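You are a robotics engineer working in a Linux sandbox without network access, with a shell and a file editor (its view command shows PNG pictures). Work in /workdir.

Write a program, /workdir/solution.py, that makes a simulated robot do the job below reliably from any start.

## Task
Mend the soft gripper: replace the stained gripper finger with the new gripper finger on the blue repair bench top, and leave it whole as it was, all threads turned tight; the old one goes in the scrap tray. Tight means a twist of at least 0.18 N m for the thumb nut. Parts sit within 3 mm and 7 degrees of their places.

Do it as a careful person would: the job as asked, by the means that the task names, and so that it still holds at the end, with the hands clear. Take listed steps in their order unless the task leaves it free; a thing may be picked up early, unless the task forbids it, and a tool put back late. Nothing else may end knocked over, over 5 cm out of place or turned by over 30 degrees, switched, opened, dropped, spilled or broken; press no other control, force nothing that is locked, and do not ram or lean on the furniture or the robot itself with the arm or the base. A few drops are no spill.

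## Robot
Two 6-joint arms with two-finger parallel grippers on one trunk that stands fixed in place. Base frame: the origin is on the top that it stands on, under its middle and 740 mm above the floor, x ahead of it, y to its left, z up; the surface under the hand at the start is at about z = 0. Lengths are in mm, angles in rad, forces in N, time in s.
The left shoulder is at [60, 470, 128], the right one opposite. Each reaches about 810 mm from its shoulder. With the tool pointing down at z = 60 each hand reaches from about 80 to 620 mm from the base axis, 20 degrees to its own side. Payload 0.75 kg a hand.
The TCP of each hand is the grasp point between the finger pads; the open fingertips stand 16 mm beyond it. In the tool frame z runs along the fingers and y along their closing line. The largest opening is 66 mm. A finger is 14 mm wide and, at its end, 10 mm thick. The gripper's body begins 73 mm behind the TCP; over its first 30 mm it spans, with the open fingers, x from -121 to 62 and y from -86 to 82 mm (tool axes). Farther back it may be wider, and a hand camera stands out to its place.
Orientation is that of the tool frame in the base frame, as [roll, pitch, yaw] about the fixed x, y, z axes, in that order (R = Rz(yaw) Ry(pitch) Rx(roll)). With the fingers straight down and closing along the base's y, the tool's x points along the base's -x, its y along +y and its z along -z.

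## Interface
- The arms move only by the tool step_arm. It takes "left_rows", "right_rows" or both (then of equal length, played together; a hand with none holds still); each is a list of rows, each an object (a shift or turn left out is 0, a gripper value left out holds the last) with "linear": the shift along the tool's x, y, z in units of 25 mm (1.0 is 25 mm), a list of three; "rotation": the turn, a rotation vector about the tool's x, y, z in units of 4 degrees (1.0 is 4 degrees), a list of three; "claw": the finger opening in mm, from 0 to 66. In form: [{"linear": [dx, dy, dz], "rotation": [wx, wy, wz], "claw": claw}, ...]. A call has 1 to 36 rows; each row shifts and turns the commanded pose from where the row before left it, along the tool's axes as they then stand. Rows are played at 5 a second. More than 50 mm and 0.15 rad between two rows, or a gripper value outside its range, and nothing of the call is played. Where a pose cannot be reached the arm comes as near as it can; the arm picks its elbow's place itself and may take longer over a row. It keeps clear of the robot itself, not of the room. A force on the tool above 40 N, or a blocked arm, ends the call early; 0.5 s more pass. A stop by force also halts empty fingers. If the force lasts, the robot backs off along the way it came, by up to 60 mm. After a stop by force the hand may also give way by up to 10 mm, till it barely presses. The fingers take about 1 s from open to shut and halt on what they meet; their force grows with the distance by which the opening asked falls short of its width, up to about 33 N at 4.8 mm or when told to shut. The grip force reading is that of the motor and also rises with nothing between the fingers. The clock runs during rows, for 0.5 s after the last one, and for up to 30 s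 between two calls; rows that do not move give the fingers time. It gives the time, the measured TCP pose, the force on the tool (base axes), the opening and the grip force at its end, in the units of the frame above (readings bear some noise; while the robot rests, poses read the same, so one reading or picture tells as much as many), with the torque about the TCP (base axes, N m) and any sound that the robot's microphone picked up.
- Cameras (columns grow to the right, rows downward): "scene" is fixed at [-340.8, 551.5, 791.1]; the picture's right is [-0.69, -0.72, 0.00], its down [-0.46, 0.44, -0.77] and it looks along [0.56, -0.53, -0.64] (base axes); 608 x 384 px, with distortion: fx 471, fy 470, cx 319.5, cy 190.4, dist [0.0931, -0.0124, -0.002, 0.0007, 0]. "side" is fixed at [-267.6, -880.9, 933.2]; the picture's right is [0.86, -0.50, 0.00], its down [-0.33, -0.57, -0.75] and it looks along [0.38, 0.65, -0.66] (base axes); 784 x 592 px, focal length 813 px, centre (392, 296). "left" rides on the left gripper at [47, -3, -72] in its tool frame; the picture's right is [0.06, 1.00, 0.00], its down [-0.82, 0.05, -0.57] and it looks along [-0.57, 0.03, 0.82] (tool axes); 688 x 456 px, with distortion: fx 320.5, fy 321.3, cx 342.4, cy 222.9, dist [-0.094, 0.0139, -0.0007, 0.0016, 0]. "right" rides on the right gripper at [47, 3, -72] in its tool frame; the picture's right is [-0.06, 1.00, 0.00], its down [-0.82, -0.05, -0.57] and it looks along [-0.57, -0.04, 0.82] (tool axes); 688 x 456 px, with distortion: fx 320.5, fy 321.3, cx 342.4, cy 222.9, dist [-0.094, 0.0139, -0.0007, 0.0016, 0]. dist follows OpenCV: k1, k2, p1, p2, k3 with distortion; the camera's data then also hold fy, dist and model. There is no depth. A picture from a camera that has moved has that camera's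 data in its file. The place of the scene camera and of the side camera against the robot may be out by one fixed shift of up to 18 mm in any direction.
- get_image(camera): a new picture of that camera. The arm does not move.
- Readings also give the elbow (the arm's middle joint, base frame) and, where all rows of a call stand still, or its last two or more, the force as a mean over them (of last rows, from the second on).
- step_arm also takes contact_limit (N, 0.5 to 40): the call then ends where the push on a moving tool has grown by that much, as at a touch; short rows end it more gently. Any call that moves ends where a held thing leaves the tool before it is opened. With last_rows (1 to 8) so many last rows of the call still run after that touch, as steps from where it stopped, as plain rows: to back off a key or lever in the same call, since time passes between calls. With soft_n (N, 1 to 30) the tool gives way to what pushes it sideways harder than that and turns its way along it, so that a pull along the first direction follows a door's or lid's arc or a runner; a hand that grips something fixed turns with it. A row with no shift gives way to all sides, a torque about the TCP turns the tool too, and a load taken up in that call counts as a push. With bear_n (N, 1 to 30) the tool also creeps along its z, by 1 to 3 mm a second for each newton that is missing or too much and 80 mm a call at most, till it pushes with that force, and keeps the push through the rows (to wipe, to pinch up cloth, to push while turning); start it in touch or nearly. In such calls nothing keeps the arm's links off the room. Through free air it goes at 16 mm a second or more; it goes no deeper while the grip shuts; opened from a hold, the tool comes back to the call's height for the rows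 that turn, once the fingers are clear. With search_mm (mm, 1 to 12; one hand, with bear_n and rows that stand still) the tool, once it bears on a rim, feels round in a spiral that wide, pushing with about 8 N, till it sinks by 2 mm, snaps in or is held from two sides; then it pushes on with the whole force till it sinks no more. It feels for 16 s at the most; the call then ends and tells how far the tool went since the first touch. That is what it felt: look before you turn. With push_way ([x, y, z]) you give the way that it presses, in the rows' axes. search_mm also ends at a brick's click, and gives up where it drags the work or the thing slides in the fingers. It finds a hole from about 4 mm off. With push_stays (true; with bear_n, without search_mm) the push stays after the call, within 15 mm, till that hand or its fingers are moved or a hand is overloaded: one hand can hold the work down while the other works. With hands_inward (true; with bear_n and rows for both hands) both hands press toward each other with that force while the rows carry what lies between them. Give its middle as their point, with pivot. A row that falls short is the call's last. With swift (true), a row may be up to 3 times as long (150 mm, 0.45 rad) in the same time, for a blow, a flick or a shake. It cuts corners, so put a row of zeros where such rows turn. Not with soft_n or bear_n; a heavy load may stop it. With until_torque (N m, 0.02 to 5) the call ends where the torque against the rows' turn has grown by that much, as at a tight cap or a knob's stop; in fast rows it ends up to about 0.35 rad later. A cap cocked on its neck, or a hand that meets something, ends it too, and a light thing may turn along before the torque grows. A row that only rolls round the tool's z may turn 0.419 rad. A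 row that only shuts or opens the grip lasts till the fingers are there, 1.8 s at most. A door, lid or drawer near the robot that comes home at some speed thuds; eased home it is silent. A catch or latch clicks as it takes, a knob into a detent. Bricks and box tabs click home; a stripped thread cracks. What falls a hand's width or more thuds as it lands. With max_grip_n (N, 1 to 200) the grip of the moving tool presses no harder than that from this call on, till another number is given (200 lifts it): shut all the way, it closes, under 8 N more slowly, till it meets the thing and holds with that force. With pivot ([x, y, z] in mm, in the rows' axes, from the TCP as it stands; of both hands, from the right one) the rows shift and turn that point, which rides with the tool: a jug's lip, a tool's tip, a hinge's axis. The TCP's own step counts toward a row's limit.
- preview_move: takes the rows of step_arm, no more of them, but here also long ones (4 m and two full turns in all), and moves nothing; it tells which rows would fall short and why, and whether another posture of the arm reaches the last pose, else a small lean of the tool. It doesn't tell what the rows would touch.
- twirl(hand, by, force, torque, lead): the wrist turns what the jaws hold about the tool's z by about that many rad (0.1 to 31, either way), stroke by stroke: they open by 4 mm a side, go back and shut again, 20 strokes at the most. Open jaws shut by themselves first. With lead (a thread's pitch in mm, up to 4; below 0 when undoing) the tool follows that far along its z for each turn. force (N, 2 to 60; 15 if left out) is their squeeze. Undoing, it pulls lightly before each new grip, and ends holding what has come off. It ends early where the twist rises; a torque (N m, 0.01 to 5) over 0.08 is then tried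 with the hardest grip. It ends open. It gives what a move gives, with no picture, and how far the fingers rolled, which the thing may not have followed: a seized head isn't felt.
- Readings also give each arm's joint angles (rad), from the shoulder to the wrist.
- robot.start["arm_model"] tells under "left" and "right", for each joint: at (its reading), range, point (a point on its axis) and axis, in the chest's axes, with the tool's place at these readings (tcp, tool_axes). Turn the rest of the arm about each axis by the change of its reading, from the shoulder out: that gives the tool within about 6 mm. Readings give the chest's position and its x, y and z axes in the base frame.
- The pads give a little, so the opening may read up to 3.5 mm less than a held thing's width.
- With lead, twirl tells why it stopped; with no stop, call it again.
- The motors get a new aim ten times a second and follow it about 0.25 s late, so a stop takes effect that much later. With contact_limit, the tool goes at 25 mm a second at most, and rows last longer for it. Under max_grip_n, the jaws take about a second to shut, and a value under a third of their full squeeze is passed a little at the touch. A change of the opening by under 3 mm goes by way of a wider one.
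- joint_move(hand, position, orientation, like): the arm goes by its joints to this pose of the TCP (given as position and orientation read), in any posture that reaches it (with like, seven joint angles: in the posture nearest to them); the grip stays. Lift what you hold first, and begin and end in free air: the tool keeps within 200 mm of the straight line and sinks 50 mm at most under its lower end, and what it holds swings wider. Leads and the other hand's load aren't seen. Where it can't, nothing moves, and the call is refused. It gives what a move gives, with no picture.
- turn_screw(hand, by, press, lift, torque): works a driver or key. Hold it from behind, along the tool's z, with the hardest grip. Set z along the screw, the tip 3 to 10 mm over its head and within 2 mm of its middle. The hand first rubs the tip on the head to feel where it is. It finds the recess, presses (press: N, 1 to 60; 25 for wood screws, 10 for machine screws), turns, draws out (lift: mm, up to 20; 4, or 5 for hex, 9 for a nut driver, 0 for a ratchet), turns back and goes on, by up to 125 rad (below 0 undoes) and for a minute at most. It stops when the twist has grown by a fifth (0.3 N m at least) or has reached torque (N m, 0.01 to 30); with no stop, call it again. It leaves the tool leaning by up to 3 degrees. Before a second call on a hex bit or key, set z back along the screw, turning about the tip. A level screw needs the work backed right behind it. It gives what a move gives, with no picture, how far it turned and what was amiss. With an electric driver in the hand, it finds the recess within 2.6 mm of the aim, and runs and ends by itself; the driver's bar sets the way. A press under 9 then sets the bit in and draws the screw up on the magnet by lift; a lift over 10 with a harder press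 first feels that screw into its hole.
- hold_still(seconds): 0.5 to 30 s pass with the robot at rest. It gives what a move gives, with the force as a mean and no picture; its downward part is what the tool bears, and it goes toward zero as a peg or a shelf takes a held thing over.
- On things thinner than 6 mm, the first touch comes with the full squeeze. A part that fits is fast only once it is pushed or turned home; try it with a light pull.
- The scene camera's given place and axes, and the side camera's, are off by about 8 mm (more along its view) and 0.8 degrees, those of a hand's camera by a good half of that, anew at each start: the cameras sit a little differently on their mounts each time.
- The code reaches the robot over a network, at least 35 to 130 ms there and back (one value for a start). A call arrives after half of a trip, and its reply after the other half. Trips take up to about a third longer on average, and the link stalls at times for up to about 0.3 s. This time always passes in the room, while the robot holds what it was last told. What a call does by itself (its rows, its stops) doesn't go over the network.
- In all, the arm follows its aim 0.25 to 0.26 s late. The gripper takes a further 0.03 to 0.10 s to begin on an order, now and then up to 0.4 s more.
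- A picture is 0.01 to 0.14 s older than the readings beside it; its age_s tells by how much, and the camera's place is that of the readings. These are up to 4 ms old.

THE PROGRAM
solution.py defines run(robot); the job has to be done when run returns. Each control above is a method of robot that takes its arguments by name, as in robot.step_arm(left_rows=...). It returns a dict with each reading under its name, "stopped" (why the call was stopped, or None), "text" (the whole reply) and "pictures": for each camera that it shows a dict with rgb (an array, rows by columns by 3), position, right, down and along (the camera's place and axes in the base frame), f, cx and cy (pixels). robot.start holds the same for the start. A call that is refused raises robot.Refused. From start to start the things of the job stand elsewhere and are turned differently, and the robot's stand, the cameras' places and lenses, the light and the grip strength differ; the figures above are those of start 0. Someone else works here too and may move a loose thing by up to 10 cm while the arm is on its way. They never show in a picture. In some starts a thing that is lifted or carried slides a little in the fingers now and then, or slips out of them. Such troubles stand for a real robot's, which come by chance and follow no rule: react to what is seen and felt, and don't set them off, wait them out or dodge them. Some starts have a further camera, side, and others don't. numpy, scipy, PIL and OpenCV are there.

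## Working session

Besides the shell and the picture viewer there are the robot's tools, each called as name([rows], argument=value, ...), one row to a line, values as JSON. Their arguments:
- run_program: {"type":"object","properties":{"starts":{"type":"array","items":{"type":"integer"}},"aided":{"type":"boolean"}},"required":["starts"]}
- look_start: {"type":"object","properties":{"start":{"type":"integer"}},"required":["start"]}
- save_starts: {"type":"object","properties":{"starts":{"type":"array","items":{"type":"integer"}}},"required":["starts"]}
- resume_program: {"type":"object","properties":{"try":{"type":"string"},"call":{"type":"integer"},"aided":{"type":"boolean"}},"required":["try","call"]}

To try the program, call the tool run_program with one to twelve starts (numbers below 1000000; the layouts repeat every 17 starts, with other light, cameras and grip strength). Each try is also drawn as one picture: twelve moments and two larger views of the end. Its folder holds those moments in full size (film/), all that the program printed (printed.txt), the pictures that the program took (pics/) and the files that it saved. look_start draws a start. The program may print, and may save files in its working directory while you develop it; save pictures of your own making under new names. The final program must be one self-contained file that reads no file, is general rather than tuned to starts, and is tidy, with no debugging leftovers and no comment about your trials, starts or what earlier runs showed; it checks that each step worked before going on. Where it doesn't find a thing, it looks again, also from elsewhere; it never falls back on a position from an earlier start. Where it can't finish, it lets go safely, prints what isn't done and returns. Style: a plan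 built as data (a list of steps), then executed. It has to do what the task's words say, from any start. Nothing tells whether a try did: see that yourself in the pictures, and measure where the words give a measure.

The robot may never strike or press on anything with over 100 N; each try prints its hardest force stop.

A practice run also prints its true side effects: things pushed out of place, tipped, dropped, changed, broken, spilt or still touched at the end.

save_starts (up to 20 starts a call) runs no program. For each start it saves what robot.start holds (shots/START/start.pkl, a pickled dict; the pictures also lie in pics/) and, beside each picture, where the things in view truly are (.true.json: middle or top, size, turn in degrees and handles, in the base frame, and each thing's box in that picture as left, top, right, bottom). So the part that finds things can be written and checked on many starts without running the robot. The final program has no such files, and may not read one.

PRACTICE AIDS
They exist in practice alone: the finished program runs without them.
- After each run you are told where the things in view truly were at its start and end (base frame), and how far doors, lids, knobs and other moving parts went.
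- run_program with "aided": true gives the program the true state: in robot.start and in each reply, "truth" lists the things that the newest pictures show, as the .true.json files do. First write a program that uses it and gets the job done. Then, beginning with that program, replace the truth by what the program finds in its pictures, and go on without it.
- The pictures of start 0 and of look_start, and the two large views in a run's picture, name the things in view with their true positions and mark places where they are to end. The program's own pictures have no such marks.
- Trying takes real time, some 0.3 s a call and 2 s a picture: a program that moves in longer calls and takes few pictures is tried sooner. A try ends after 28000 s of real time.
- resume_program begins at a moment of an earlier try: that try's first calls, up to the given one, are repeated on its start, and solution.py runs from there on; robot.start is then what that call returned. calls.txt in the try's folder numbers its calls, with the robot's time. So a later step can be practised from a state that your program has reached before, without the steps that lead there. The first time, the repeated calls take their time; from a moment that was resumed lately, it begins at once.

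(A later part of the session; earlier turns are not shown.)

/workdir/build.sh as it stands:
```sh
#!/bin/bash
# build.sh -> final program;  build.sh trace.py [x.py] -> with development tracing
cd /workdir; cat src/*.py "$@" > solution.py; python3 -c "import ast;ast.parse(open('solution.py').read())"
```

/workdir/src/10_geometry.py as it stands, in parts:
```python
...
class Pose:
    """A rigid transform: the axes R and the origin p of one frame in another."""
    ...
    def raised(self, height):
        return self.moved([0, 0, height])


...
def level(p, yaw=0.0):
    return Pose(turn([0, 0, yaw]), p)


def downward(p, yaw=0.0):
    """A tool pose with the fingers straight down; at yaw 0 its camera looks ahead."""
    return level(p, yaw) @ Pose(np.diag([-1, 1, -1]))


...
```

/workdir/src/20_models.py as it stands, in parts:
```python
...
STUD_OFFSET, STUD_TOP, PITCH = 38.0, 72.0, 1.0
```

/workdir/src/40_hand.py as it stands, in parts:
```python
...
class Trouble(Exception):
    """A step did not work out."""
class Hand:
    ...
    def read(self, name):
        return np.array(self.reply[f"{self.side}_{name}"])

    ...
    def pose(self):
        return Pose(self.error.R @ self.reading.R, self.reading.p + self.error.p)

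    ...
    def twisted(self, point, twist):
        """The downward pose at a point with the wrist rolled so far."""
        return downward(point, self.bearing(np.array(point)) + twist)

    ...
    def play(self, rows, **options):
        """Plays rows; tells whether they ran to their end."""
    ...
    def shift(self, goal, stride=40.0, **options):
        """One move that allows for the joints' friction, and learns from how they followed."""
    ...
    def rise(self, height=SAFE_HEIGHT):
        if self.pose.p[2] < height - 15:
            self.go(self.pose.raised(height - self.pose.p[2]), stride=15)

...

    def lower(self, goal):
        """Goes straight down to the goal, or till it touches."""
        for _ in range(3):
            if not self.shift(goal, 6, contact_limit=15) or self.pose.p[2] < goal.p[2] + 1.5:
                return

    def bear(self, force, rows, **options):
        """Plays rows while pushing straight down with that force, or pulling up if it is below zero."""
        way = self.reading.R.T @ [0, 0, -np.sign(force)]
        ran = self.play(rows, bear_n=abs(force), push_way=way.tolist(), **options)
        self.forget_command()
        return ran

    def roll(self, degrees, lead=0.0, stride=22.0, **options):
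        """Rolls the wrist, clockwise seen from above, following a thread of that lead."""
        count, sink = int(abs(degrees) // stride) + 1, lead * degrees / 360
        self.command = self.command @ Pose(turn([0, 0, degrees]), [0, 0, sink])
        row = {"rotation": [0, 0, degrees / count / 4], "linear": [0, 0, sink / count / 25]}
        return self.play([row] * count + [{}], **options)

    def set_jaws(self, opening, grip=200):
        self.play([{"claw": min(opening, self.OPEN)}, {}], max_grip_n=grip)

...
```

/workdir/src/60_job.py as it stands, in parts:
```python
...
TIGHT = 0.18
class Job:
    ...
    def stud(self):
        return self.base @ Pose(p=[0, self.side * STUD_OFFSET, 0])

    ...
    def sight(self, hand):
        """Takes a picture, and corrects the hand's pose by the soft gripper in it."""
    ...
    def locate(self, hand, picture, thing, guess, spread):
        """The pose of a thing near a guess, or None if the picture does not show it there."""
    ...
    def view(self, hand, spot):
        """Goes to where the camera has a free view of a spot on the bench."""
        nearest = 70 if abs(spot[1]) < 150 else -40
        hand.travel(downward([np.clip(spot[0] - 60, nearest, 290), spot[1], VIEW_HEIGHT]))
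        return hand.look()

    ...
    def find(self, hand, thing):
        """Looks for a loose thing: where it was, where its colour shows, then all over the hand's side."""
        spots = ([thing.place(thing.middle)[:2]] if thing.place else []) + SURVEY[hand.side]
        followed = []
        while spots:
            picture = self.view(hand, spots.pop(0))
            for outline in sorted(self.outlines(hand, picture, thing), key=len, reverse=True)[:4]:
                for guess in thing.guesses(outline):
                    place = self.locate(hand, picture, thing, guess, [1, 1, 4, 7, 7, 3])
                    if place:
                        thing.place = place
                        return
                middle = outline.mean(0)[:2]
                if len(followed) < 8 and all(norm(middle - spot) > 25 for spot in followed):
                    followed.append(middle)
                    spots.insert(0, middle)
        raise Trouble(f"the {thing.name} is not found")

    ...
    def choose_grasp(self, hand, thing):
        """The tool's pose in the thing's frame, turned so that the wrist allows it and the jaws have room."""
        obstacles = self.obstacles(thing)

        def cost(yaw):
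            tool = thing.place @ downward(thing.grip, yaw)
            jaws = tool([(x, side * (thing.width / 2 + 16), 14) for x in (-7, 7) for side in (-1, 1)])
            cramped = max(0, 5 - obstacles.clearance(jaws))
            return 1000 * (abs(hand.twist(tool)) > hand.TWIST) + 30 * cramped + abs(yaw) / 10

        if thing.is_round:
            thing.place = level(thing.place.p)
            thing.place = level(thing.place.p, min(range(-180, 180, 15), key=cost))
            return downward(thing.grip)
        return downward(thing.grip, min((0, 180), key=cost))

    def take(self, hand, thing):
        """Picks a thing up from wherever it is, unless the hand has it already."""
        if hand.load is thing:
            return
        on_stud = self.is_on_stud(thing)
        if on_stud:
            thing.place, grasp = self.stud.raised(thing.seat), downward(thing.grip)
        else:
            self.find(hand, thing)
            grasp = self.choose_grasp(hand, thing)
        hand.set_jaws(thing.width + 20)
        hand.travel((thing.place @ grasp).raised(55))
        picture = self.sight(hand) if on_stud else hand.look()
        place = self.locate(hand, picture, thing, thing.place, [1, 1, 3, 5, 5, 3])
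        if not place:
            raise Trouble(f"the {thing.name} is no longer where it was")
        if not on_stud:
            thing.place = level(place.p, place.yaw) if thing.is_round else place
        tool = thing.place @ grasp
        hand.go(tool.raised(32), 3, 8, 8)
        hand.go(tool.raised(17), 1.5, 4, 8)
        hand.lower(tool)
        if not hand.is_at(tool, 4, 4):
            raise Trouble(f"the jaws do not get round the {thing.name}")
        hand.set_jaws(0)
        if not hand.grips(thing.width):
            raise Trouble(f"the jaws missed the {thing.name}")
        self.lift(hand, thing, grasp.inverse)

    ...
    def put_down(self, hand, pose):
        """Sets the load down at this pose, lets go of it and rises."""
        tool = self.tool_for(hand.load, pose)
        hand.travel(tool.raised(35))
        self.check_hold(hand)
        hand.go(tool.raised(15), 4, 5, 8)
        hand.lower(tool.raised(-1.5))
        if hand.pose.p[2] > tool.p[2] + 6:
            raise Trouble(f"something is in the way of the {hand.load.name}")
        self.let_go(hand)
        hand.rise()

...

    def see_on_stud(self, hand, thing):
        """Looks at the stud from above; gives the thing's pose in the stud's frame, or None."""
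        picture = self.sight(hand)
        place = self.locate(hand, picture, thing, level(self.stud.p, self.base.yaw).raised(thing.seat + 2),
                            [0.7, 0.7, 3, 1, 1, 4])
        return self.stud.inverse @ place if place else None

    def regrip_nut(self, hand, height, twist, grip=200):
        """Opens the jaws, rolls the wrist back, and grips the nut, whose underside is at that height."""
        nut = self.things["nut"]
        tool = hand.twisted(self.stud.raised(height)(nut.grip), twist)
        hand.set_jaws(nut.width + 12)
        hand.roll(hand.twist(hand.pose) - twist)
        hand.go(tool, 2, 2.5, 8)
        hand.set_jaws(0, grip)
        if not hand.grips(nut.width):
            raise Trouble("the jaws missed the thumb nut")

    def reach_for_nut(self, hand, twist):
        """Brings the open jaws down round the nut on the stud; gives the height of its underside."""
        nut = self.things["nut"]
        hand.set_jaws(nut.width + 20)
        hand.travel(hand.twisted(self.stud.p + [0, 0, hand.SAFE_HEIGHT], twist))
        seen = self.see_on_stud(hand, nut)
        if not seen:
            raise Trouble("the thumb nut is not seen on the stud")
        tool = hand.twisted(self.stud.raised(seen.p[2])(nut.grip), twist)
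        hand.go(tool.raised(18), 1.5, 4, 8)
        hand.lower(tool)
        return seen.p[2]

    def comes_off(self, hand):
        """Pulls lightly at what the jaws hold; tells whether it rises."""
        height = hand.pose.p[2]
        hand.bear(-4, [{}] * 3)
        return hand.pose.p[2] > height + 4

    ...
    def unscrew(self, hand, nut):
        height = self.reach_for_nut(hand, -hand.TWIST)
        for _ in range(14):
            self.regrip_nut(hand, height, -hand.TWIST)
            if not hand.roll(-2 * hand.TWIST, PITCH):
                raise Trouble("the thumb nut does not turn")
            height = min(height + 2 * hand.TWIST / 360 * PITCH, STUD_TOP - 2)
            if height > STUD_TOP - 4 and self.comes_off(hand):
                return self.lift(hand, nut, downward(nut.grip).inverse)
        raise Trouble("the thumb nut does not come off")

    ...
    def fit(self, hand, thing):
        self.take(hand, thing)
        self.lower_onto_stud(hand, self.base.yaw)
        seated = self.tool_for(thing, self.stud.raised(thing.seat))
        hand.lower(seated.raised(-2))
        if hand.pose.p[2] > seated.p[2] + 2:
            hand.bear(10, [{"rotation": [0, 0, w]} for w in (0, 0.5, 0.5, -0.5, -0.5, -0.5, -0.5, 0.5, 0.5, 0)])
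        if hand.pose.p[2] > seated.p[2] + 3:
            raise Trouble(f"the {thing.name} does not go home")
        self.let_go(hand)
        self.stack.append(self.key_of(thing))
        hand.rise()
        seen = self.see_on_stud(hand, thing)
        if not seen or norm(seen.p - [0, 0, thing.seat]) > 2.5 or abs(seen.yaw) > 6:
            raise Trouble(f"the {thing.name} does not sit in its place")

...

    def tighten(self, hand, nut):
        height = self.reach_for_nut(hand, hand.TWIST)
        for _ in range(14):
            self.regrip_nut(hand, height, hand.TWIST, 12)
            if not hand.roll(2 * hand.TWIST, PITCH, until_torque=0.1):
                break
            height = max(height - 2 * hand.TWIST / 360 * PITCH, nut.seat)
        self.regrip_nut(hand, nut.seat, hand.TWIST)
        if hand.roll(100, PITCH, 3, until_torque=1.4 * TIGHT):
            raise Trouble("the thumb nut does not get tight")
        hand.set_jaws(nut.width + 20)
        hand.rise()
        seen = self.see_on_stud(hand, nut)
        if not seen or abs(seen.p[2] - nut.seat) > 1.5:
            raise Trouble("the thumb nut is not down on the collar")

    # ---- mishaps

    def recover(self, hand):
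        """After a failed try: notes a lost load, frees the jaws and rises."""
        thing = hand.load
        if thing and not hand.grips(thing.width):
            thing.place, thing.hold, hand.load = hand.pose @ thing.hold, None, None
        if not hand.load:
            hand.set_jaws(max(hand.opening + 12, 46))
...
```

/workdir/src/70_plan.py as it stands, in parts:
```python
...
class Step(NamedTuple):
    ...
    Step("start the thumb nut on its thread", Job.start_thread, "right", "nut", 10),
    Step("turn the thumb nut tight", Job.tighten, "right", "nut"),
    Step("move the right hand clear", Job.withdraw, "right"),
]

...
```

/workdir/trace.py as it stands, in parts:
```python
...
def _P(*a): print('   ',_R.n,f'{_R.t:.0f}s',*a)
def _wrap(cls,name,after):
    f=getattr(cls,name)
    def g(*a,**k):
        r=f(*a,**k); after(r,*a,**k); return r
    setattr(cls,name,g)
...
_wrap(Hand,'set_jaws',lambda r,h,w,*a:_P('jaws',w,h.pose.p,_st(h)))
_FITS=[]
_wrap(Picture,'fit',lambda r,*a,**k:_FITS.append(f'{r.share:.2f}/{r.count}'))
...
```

```bash
cd /workdir
python3 - <<'E'
import re
s=open('src/40_hand.py').read()
a=s.index("    def lower(self, goal):"); b=s.index("    def bear(self")
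s=s[:a]+'''    def lower(self, goal, beyond=0.0):
        """Goes straight down to the goal, aiming a little beyond it if told, or till it touches."""
        lag = self.rest_lag
        for _ in range(3):
            if not self.shift(goal.raised(-beyond), 6, contact_limit=15):
                return
            if self.pose.p[2] < goal.p[2] + 1.5:
                break
        if beyond:
            self.rest_lag = lag
            self.shift(self.pose)

'''+s[b:]
s=s.replace('''    def set_jaws(self''','''    def torque(self):
        """The twist that the wrist exerts, clockwise seen from above, as a mean of several readings."""
        readings = [self.read("torque")[2]]
        for _ in range(3):
            self.play([{}])
            readings.append(self.read("torque")[2])
        return np.mean(readings)

    def set_jaws(self''')
open('src/40_hand.py','w').write(s)

s=open('src/60_job.py').read()
s=s.replace('''            picture = self.view(hand, spots.pop(0))
''','''            picture = self.view(hand, spots.pop(0))
            place = thing.place and self.locate(hand, picture, thing, thing.place, [1, 1, 3, 7, 7, 3])
            if place:
                thing.place = place
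                return
''')
s=s.replace('''        if thing.is_round:
            thing.place = level(thing.place.p)
            thing.place = level(thing.place.p, min(range(-180, 180, 15), key=cost))
            return downward(thing.grip)
        return downward(thing.grip, min((0, 180), key=cost))
''','''        return downward(thing.grip, min(range(-180, 180, 15 if thing.is_round else 180), key=cost))
''')
s=s.replace("hand.lower(tool.raised(-1.5))","hand.lower(tool, 2)")
s=s.replace("hand.lower(seated.raised(-2))","hand.lower(seated, 2)")
s=s.replace('''        hand.bear(-4, [{}] * 3)
        return hand.pose.p[2] > height + 4''','''        hand.bear(-4, [{}] * 7)
        return hand.pose.p[2] > height + 1.5''')
s=s.replace("def regrip_nut(self, hand, height, twist, grip=200):","def regrip_nut(self, hand, stud, height, twist, grip=200):")
s=s.replace("hand.twisted(self.stud.raised(height)(nut.grip), twist)","hand.twisted(stud.raised(height)(nut.grip), twist)")
a=s.index("    def see_on_stud"); b=s.index("    def regrip_nut")
s=s[:a]+'''    def see_on_stud(self, hand, stud, thing):
        """Looks at a stud from above; gives the thing's pose in the stud's frame, or None."""
        picture = self.sight(hand)
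        place = self.locate(hand, picture, thing, stud.raised(thing.seat + 2), [0.7, 0.7, 3, 1, 1, 4])
        return stud.inverse @ place if place else None

'''+s[b:]
a=s.index("    def reach_for_nut"); b=s.index("    def comes_off")
s=s[:a]+s[a:b].replace("self.stud","stud").replace("(self, hand, twist)","(self, hand, stud, twist)").replace("see_on_stud(hand, nut)","see_on_stud(hand, stud, nut)").replace("on the stud;","on a stud;")+s[b:]
s=s.replace("self.reach_for_nut(hand, -hand.TWIST)","self.reach_for_nut(hand, self.stud, -hand.TWIST)").replace("self.regrip_nut(hand, height, -hand.TWIST)","self.regrip_nut(hand, self.stud, height, -hand.TWIST)")
s=s.replace("self.see_on_stud(hand, thing)","self.see_on_stud(hand, self.stud, thing)")
a=s.index("    def tighten"); b=s.index("    # ---- mishaps")
s=s[:a]+'''    def run_down(self, hand, nut):
        height = self.reach_for_nut(hand, self.stud, hand.TWIST)
        for _ in range(14):
            self.regrip_nut(hand, self.stud, height, hand.TWIST, 12)
            if not hand.roll(2 * hand.TWIST, PITCH, until_torque=0.1):
                hand.set_jaws(nut.width + 20)
                return hand.rise()
            height = max(height - 2 * hand.TWIST / 360 * PITCH, nut.seat)
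        raise Trouble("the thumb nut does not come to a stop")

    def tighten_on(self, hand, stud):
        nut = self.things["nut"]
        if self.reach_for_nut(hand, stud, 30) > nut.seat + 2.5:
            raise Trouble("the thumb nut is not down on the collar")
        self.regrip_nut(hand, stud, nut.seat, 30)
        for _ in range(30):
            hand.roll(3)
            if hand.read("torque")[2] > TIGHT and hand.torque() > 1.6 * TIGHT:
                hand.set_jaws(nut.width + 20)
                return hand.rise()
        raise Trouble("the thumb nut does not get tight")

    def tighten(self, hand):
        self.tighten_on(hand, self.stud)

    def tighten_other(self, hand):
        self.tighten_on(hand, self.base @ Pose(p=[0, -self.side * STUD_OFFSET, 0]))

'''+s[b:]
open('src/60_job.py','w').write(s)
s=open('src/70_plan.py').read()
s=s.replace('''    Step("turn the thumb nut tight", Job.tighten, "right", "nut"),
    Step("move the right hand clear", Job.withdraw, "right"),
''','''    Step("run the thumb nut down", Job.run_down, "right", "nut"),
    Step("turn the thumb nut tight", Job.tighten, "right"),
    Step("move the right hand clear", Job.withdraw, "right"),
    Step("see that the other thumb nut is tight too", Job.tighten_other, "left"),
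    Step("move the left hand clear again", Job.withdraw, "left"),
''')
open('src/70_plan.py','w').write(s)
s=open('trace.py').read()
s=s.replace("_FITS=[]","_wrap(Hand,'torque',lambda r,h:_P('torque',round(r,3)))\n_FITS=[]")
open('trace.py','w').write(s)
E
./build.sh trace.py; grep -n "out of reach" runs/013_start7/trace.txt | head -3
```

```text
12:      TEXT ['right hand out of reach, approached as far as the arm can: row 26 (row 26: the arm is stretched; short by 3.0 mm and 0.017 rad)']
14:      TEXT ['right hand out of reach, approached as far as the arm can: row 1 (row 1: the arm is stretched; short by 6.0 mm and 0.052 rad)']
16:      TEXT ['right hand out of reach, approached as far as the arm can: row 1 (row 1: the arm is stretched; short by 5.0 mm and 0.035 rad)']
```

run_program(starts=[0,1,2,3,4,5,9,10,12,13,15,16], aided=true)

```text
start 0: the program ran to its end; ended at 622 s after 317 calls; force stops 0; side effects: none; picture: runs/014_start0/film.png
truly, at the start (base frame, mm): gripper finger middle [139.0, 37.0, 40.0], turned 90.0 degrees; gripper finger middle [216.0, 254.0, 10.0], turned 141.0 degrees; clamp collar middle [182.0, 38.0, 57.0], turned -90.0 degrees; clamp collar middle [182.0, -38.0, 57.0], turned -90.0 degrees; thumb nut middle [182.0, 38.0, 72.0], turned -90.0 degrees; thumb nut middle [182.0, -38.0, 72.0], turned -90.0 degrees; stained gripper finger middle [138.0, -37.0, 40.0], turned -90.0 degrees; grip scrap top [120.0, -280.0, 4.0], turned -90.0 degrees; scrap tray middle [120.0, -280.0, 15.0], turned -90.0 degrees; leaflet middle [486.0, 320.0, 133.0], turned -84.0 degrees
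truly, at the end (base frame, mm): gripper finger middle [139.0, 37.0, 40.0], turned 90.0 degrees; gripper finger middle [138.0, -39.0, 40.0], turned -89.0 degrees; clamp collar middle [182.0, 38.0, 57.0], turned -90.0 degrees; clamp collar middle [181.0, -38.0, 57.0], turned -90.0 degrees; thumb nut middle [182.0, 38.0, 72.0], turned -112.0 degrees; thumb nut middle [182.0, -38.0, 72.0], turned -48.0 degrees; stained gripper finger middle [131.0, -271.0, 14.0], turned -92.0 degrees; grip scrap top [120.0, -280.0, 4.0], turned -90.0 degrees; scrap tray middle [120.0, -280.0, 15.0], turned -90.0 degrees; leaflet middle [486.0, 320.0, 133.0], turned -84.0 degrees
Done: the new finger is fitted, its thumb nut is tight, and the stained finger lies in the scrap tray.

start 1: the program ran to its end; ended at 685 s after 365 calls; force stops 0; side effects: none; picture: runs/014_start1/film.png
truly, at the start (base frame, mm): gripper finger middle [139.0, 37.0, 40.0], turned 90.0 degrees; gripper finger middle [171.0, 170.0, 10.0], turned 66.0 degrees; clamp collar middle [182.0, 38.0, 57.0], turned -90.0 degrees; clamp collar middle [182.0, -38.0, 57.0], turned -90.0 degrees; thumb nut middle [182.0, 38.0, 72.0], turned -90.0 degrees; thumb nut middle [182.0, -38.0, 72.0], turned -90.0 degrees; stained gripper finger middle [138.0, -37.0, 40.0], turned -90.0 degrees; grip scrap top [120.0, -280.0, 4.0], turned -90.0 degrees; scrap tray middle [120.0, -280.0, 15.0], turned -90.0 degrees; leaflet middle [486.0, 252.0, 133.0], turned -83.0 degrees
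truly, at the end (base frame, mm): gripper finger middle [139.0, 37.0, 40.0], turned 90.0 degrees; gripper finger middle [139.0, -37.0, 40.0], turned -90.0 degrees; clamp collar middle [182.0, 38.0, 57.0], turned -90.0 degrees; clamp collar middle [182.0, -38.0, 57.0], turned -93.0 degrees; thumb nut middle [182.0, 38.0, 72.0], turned -112.0 degrees; thumb nut middle [182.0, -38.0, 72.0], turned -47.0 degrees; stained gripper finger middle [123.0, -276.0, 14.0], turned -92.0 degrees; grip scrap top [120.0, -280.0, 4.0], turned -90.0 degrees; scrap tray middle [120.0, -280.0, 15.0], turned -90.0 degrees; leaflet middle [486.0, 252.0, 133.0], turned -83.0 degrees
  the new finger does not go home
  the collar does not sit in its place
  the jaws missed the thumb nut
Done: the new finger is fitted, its thumb nut is tight, and the stained finger lies in the scrap tray.

start 2: the program ran to its end; ended at 606 s after 328 calls; force stops 0; side effects: none; picture: runs/014_start2/film.png
truly, at the start (base frame, mm): gripper finger middle [139.0, 37.0, 40.0], turned 90.0 degrees; gripper finger middle [291.0, 162.0, 10.0], turned 77.0 degrees; clamp collar middle [182.0, 38.0, 57.0], turned -90.0 degrees; clamp collar middle [182.0, -38.0, 57.0], turned -90.0 degrees; thumb nut middle [182.0, 38.0, 72.0], turned -90.0 degrees; thumb nut middle [182.0, -38.0, 72.0], turned -90.0 degrees; stained gripper finger middle [138.0, -37.0, 40.0], turned -90.0 degrees; grip scrap top [120.0, -280.0, 4.0], turned -90.0 degrees; scrap tray middle [120.0, -280.0, 15.0], turned -90.0 degrees; leaflet middle [485.0, 359.0, 133.0], turned -91.0 degrees
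truly, at the end (base frame, mm): gripper finger middle [139.0, 37.0, 40.0], turned 90.0 degrees; gripper finger middle [139.0, -38.0, 40.0], turned -89.0 degrees; clamp collar middle [182.0, 38.0, 57.0], turned -90.0 degrees; clamp collar middle [182.0, -37.0, 57.0], turned -90.0 degrees; thumb nut middle [182.0, 38.0, 72.0], turned -110.0 degrees; thumb nut middle [182.0, -38.0, 72.0], turned -41.0 degrees; stained gripper finger middle [112.0, -293.0, 14.0], turned -87.0 degrees; grip scrap top [120.0, -280.0, 4.0], turned -90.0 degrees; scrap tray middle [120.0, -280.0, 15.0], turned -90.0 degrees; leaflet middle [485.0, 359.0, 133.0], turned -91.0 degrees
  the collar did not go onto the stud
Done: the new finger is fitted, its thumb nut is tight, and the stained finger lies in the scrap tray.

start 3: the program ran to its end; ended at 354 s after 188 calls; force stops 0; side effects: none; picture: runs/014_start3/film.png
truly, at the start (base frame, mm): gripper finger middle [138.0, 37.0, 40.0], turned 90.0 degrees; gripper finger middle [46.0, 310.0, 10.0], turned 121.0 degrees; clamp collar middle [182.0, 38.0, 57.0], turned -90.0 degrees; clamp collar middle [182.0, -38.0, 57.0], turned -90.0 degrees; thumb nut middle [182.0, 38.0, 72.0], turned -90.0 degrees; thumb nut middle [182.0, -38.0, 72.0], turned -90.0 degrees; stained gripper finger middle [138.0, -37.0, 40.0], turned -90.0 degrees; grip scrap top [120.0, -280.0, 4.0], turned -90.0 degrees; leaflet middle [423.0, 210.0, 133.0], turned -89.0 degrees; scrap tray middle [120.0, -280.0, 15.0], turned -90.0 degrees
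truly, at the end (base frame, mm): gripper finger middle [138.0, 37.0, 40.0], turned 90.0 degrees; gripper finger middle [141.0, -43.0, 52.0], turned -92.0 degrees; clamp collar middle [182.0, 38.0, 57.0], turned -90.0 degrees; clamp collar middle [340.0, -168.0, 7.0], turned -88.0 degrees; thumb nut middle [182.0, 38.0, 72.0], turned -90.0 degrees; thumb nut middle [273.0, -166.0, 8.0], turned 112.0 degrees; stained gripper finger middle [126.0, -286.0, 14.0], turned -90.0 degrees; grip scrap top [120.0, -280.0, 4.0], turned -90.0 degrees; scrap tray middle [120.0, -280.0, 15.0], turned -90.0 degrees; leaflet middle [423.0, 210.0, 133.0], turned -89.0 degrees
  the new finger is no longer where it was
  the new finger is no longer where it was
  the new finger is no longer where it was
  the soft gripper is not seen
  the new finger is no longer where it was
Not done: fit the new finger; move the left hand clear; put the collar back; start the thumb nut on its thread

start 4: the program ran to its end; ended at 356 s after 184 calls; force stops 0; side effects: none; picture: runs/014_start4/film.png
truly, at the start (base frame, mm): gripper finger middle [139.0, 37.0, 40.0], turned 90.0 degrees; gripper finger middle [101.0, 242.0, 10.0], turned 129.0 degrees; clamp collar middle [182.0, 38.0, 57.0], turned -90.0 degrees; clamp collar middle [182.0, -38.0, 57.0], turned -90.0 degrees; thumb nut middle [182.0, 38.0, 72.0], turned -90.0 degrees; thumb nut middle [182.0, -38.0, 72.0], turned -90.0 degrees; stained gripper finger middle [138.0, -37.0, 40.0], turned -90.0 degrees; grip scrap top [120.0, -280.0, 4.0], turned -90.0 degrees; leaflet middle [410.0, 310.0, 133.0], turned -86.0 degrees; scrap tray middle [120.0, -280.0, 15.0], turned -90.0 degrees
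truly, at the end (base frame, mm): gripper finger middle [139.0, 37.0, 40.0], turned 90.0 degrees; gripper finger middle [146.0, -63.0, 47.0], turned -54.0 degrees; clamp collar middle [182.0, 38.0, 57.0], turned -90.0 degrees; clamp collar middle [341.0, -167.0, 7.0], turned -89.0 degrees; thumb nut middle [182.0, 38.0, 72.0], turned -90.0 degrees; thumb nut middle [274.0, -166.0, 8.0], turned 109.0 degrees; stained gripper finger middle [123.0, -287.0, 14.0], turned -90.0 degrees; grip scrap top [120.0, -280.0, 4.0], turned -90.0 degrees; leaflet middle [410.0, 310.0, 133.0], turned -86.0 degrees; scrap tray middle [120.0, -280.0, 15.0], turned -90.0 degrees
  the soft gripper is not seen
  the soft gripper is not seen
  the soft gripper is not seen
  the soft gripper is not seen
  the soft gripper is not seen
Not done: fit the new finger; move the left hand clear; put the collar back; start the thumb nut on its thread

start 5: the program ran to its end; ended at 560 s after 294 calls; force stops 0; side effects: none; picture: runs/014_start5/film.png
truly, at the start (base frame, mm): gripper finger middle [139.0, 37.0, 40.0], turned 90.0 degrees; gripper finger middle [203.0, 308.0, 10.0], turned -109.0 degrees; clamp collar middle [182.0, 38.0, 57.0], turned -90.0 degrees; clamp collar middle [182.0, -38.0, 57.0], turned -90.0 degrees; thumb nut middle [182.0, 38.0, 72.0], turned -90.0 degrees; thumb nut middle [182.0, -38.0, 72.0], turned -90.0 degrees; stained gripper finger middle [138.0, -37.0, 40.0], turned -90.0 degrees; grip scrap top [120.0, -280.0, 4.0], turned -90.0 degrees; scrap tray middle [120.0, -280.0, 15.0], turned -90.0 degrees; leaflet middle [456.0, 346.0, 133.0], turned -102.0 degrees
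truly, at the end (base frame, mm): gripper finger middle [139.0, 37.0, 40.0], turned 90.0 degrees; gripper finger middle [139.0, -37.0, 40.0], turned -89.0 degrees; clamp collar middle [182.0, 38.0, 57.0], turned -90.0 degrees; clamp collar middle [182.0, -38.0, 57.0], turned -89.0 degrees; thumb nut middle [182.0, 38.0, 72.0], turned -115.0 degrees; thumb nut middle [182.0, -38.0, 72.0], turned -34.0 degrees; stained gripper finger middle [113.0, -295.0, 14.0], turned -87.0 degrees; grip scrap top [120.0, -280.0, 4.0], turned -90.0 degrees; scrap tray middle [120.0, -280.0, 15.0], turned -90.0 degrees; leaflet middle [456.0, 346.0, 133.0], turned -102.0 degrees
Done: the new finger is fitted, its thumb nut is tight, and the stained finger lies in the scrap tray.

start 9: the program ran to its end; ended at 583 s after 316 calls; force stops 0; side effects: none; picture: runs/014_start9/film.png
truly, at the start (base frame, mm): gripper finger middle [139.0, 87.0, 40.0], turned 90.0 degrees; gripper finger middle [217.0, 272.0, 10.0], turned -162.0 degrees; clamp collar middle [182.0, 88.0, 57.0], turned -90.0 degrees; clamp collar middle [182.0, 12.0, 57.0], turned -90.0 degrees; thumb nut middle [182.0, 88.0, 72.0], turned -90.0 degrees; thumb nut middle [182.0, 12.0, 72.0], turned -90.0 degrees; stained gripper finger middle [139.0, 13.0, 40.0], turned -90.0 degrees; grip scrap top [120.0, -230.0, 4.0], turned -90.0 degrees; leaflet middle [436.0, 321.0, 133.0], turned -93.0 degrees; scrap tray middle [120.0, -230.0, 15.0], turned -90.0 degrees
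truly, at the end (base frame, mm): gripper finger middle [139.0, 87.0, 40.0], turned 90.0 degrees; gripper finger middle [138.0, 14.0, 40.0], turned -90.0 degrees; clamp collar middle [182.0, 88.0, 57.0], turned -90.0 degrees; clamp collar middle [182.0, 13.0, 57.0], turned -91.0 degrees; thumb nut middle [182.0, 88.0, 72.0], turned -112.0 degrees; thumb nut middle [182.0, 12.0, 72.0], turned -40.0 degrees; stained gripper finger middle [121.0, -223.0, 14.0], turned -92.0 degrees; grip scrap top [120.0, -230.0, 4.0], turned -90.0 degrees; scrap tray middle [120.0, -230.0, 15.0], turned -90.0 degrees; leaflet middle [436.0, 321.0, 133.0], turned -93.0 degrees
  the new finger does not go home
  the thumb nut is not down on the collar
Done: the new finger is fitted, its thumb nut is tight, and the stained finger lies in the scrap tray.

start 10: the program ran to its end; ended at 549 s after 301 calls; force stops 0; side effects: none; picture: runs/014_start10/film.png
truly, at the start (base frame, mm): gripper finger middle [139.0, 37.0, 40.0], turned 90.0 degrees; gripper finger middle [95.0, 153.0, 10.0], turned -58.0 degrees; clamp collar middle [182.0, 38.0, 57.0], turned -90.0 degrees; clamp collar middle [182.0, -38.0, 57.0], turned -90.0 degrees; thumb nut middle [182.0, 38.0, 72.0], turned -90.0 degrees; thumb nut middle [182.0, -38.0, 72.0], turned -90.0 degrees; stained gripper finger middle [138.0, -37.0, 40.0], turned -90.0 degrees; grip scrap top [120.0, -280.0, 4.0], turned -90.0 degrees; leaflet middle [457.0, 223.0, 133.0], turned -87.0 degrees; scrap tray middle [120.0, -280.0, 15.0], turned -90.0 degrees
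truly, at the end (base frame, mm): gripper finger middle [139.0, 37.0, 40.0], turned 90.0 degrees; gripper finger middle [139.0, -37.0, 40.0], turned -90.0 degrees; clamp collar middle [182.0, 38.0, 57.0], turned -90.0 degrees; clamp collar middle [181.0, -38.0, 57.0], turned -90.0 degrees; thumb nut middle [182.0, 38.0, 72.0], turned -113.0 degrees; thumb nut middle [182.0, -38.0, 72.0], turned -42.0 degrees; stained gripper finger middle [120.0, -290.0, 14.0], turned -87.0 degrees; grip scrap top [120.0, -280.0, 4.0], turned -90.0 degrees; scrap tray middle [120.0, -280.0, 15.0], turned -90.0 degrees; leaflet middle [457.0, 223.0, 133.0], turned -87.0 degrees
Done: the new finger is fitted, its thumb nut is tight, and the stained finger lies in the scrap tray.

start 12: the program ran to its end; ended at 347 s after 188 calls; force stops 0; side effects: none; picture: runs/014_start12/film.png
truly, at the start (base frame, mm): gripper finger middle [139.0, 37.0, 40.0], turned 90.0 degrees; gripper finger middle [86.0, 289.0, 10.0], turned -26.0 degrees; clamp collar middle [182.0, 38.0, 57.0], turned -90.0 degrees; clamp collar middle [182.0, -38.0, 57.0], turned -90.0 degrees; thumb nut middle [182.0, 38.0, 72.0], turned -90.0 degrees; thumb nut middle [182.0, -38.0, 72.0], turned -90.0 degrees; stained gripper finger middle [138.0, -37.0, 40.0], turned -90.0 degrees; grip scrap top [120.0, -280.0, 4.0], turned -90.0 degrees; leaflet middle [469.0, 223.0, 133.0], turned -99.0 degrees; scrap tray middle [120.0, -280.0, 15.0], turned -90.0 degrees
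truly, at the end (base frame, mm): gripper finger middle [139.0, 37.0, 40.0], turned 90.0 degrees; gripper finger middle [184.0, -81.0, 38.0], turned 4.0 degrees; clamp collar middle [182.0, 38.0, 57.0], turned -90.0 degrees; clamp collar middle [335.0, -165.0, 7.0], turned -88.0 degrees; thumb nut middle [182.0, 38.0, 72.0], turned -90.0 degrees; thumb nut middle [270.0, -165.0, 8.0], turned 107.0 degrees; stained gripper finger middle [113.0, -287.0, 14.0], turned -88.0 degrees; grip scrap top [120.0, -280.0, 4.0], turned -90.0 degrees; scrap tray middle [120.0, -280.0, 15.0], turned -90.0 degrees; leaflet middle [469.0, 223.0, 133.0], turned -99.0 degrees
  the new finger is no longer where it was
  the new finger is no longer where it was
  the new finger is no longer where it was
  the soft gripper is not seen
  the new finger is no longer where it was
Not done: fit the new finger; move the left hand clear; put the collar back; start the thumb nut on its thread

start 13: the program ran to its end; ended at 561 s after 311 calls; force stops 0; side effects: none; picture: runs/014_start13/film.png
truly, at the start (base frame, mm): gripper finger middle [139.0, 37.0, 40.0], turned 90.0 degrees; gripper finger middle [159.0, 137.0, 10.0], turned 114.0 degrees; clamp collar middle [182.0, 38.0, 57.0], turned -90.0 degrees; clamp collar middle [182.0, -38.0, 57.0], turned -90.0 degrees; thumb nut middle [182.0, 38.0, 72.0], turned -90.0 degrees; thumb nut middle [182.0, -38.0, 72.0], turned -90.0 degrees; stained gripper finger middle [138.0, -37.0, 40.0], turned -90.0 degrees; grip scrap top [120.0, -280.0, 4.0], turned -90.0 degrees; leaflet middle [389.0, 341.0, 133.0], turned -87.0 degrees; scrap tray middle [120.0, -280.0, 15.0], turned -90.0 degrees
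truly, at the end (base frame, mm): gripper finger middle [139.0, 37.0, 40.0], turned 90.0 degrees; gripper finger middle [139.0, -36.0, 40.0], turned -91.0 degrees; clamp collar middle [182.0, 38.0, 57.0], turned -90.0 degrees; clamp collar middle [182.0, -38.0, 57.0], turned -87.0 degrees; thumb nut middle [182.0, 38.0, 72.0], turned -113.0 degrees; thumb nut middle [182.0, -38.0, 72.0], turned -57.0 degrees; stained gripper finger middle [114.0, -282.0, 14.0], turned -89.0 degrees; grip scrap top [120.0, -280.0, 4.0], turned -90.0 degrees; leaflet middle [389.0, 341.0, 133.0], turned -87.0 degrees; scrap tray middle [120.0, -280.0, 15.0], turned -90.0 degrees
Done: the new finger is fitted, its thumb nut is tight, and the stained finger lies in the scrap tray.

start 15: the program ran to its end; ended at 502 s after 234 calls; force stops 10, the hardest at 62 N; side effects: none; picture: runs/014_start15/film.png
truly, at the start (base frame, mm): gripper finger middle [139.0, 87.0, 40.0], turned 90.0 degrees; gripper finger middle [309.0, 183.0, 10.0], turned 97.0 degrees; clamp collar middle [182.0, 88.0, 57.0], turned -90.0 degrees; clamp collar middle [182.0, 12.0, 57.0], turned -90.0 degrees; thumb nut middle [182.0, 88.0, 72.0], turned -90.0 degrees; thumb nut middle [182.0, 12.0, 72.0], turned -90.0 degrees; stained gripper finger middle [139.0, 13.0, 40.0], turned -90.0 degrees; grip scrap top [120.0, -230.0, 4.0], turned -90.0 degrees; leaflet middle [519.0, 359.0, 133.0], turned -91.0 degrees; scrap tray middle [120.0, -230.0, 15.0], turned -90.0 degrees
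truly, at the end (base frame, mm): gripper finger middle [139.0, 87.0, 40.0], turned 90.0 degrees; gripper finger middle [309.0, 183.0, 10.0], turned 97.0 degrees; clamp collar middle [182.0, 88.0, 57.0], turned -90.0 degrees; clamp collar middle [340.0, -118.0, 7.0], turned -86.0 degrees; thumb nut middle [182.0, 88.0, 72.0], turned -90.0 degrees; thumb nut middle [275.0, -117.0, 8.0], turned 108.0 degrees; stained gripper finger middle [118.0, -238.0, 14.0], turned -87.0 degrees; grip scrap top [120.0, -230.0, 4.0], turned -90.0 degrees; scrap tray middle [120.0, -230.0, 15.0], turned -90.0 degrees; leaflet middle [519.0, 359.0, 133.0], turned -91.0 degrees
  the left arm was stopped: stopped in row 4 (left hand): the force on the tool passed its limit at 62 N (the 
  the left arm was stopped: stopped in row 4 (left hand): the force on the tool passed its limit at 58 N (the 
  the left arm was stopped: stopped in row 4 (left hand): the force on the tool passed its limit at 62 N (the 
  the left arm was stopped: stopped in row 4 (left hand): the force on the tool passed its limit at 60 N (the 
  the left arm was stopped: stopped in row 4 (left hand): the force on the tool passed its limit at 54 N (the 
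Not done: fit the new finger; move the left hand clear; put the collar back; start the thumb nut on its thread

start 16: the program ran to its end; ended at 585 s after 296 calls; force stops 0; side effects: none; picture: runs/014_start16/film.png
truly, at the start (base frame, mm): gripper finger middle [139.0, 37.0, 40.0], turned 90.0 degrees; gripper finger middle [138.0, 168.0, 10.0], turned 113.0 degrees; clamp collar middle [182.0, 38.0, 57.0], turned -90.0 degrees; clamp collar middle [182.0, -38.0, 57.0], turned -90.0 degrees; thumb nut middle [182.0, 38.0, 72.0], turned -90.0 degrees; thumb nut middle [182.0, -38.0, 72.0], turned -90.0 degrees; stained gripper finger middle [138.0, -37.0, 40.0], turned -90.0 degrees; grip scrap top [120.0, -280.0, 4.0], turned -90.0 degrees; leaflet middle [475.0, 210.0, 133.0], turned -80.0 degrees; scrap tray middle [120.0, -280.0, 15.0], turned -90.0 degrees
truly, at the end (base frame, mm): gripper finger middle [139.0, 37.0, 40.0], turned 90.0 degrees; gripper finger middle [139.0, -38.0, 40.0], turned -90.0 degrees; clamp collar middle [182.0, 38.0, 57.0], turned -90.0 degrees; clamp collar middle [183.0, -38.0, 57.0], turned -89.0 degrees; thumb nut middle [182.0, 38.0, 72.0], turned -113.0 degrees; thumb nut middle [182.0, -38.0, 72.0], turned -37.0 degrees; stained gripper finger middle [112.0, -283.0, 14.0], turned -89.0 degrees; grip scrap top [120.0, -280.0, 4.0], turned -90.0 degrees; scrap tray middle [120.0, -280.0, 15.0], turned -90.0 degrees; leaflet middle [475.0, 210.0, 133.0], turned -80.0 degrees
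Done: the new finger is fitted, its thumb nut is tight, and the stained finger lies in the scrap tray.
```

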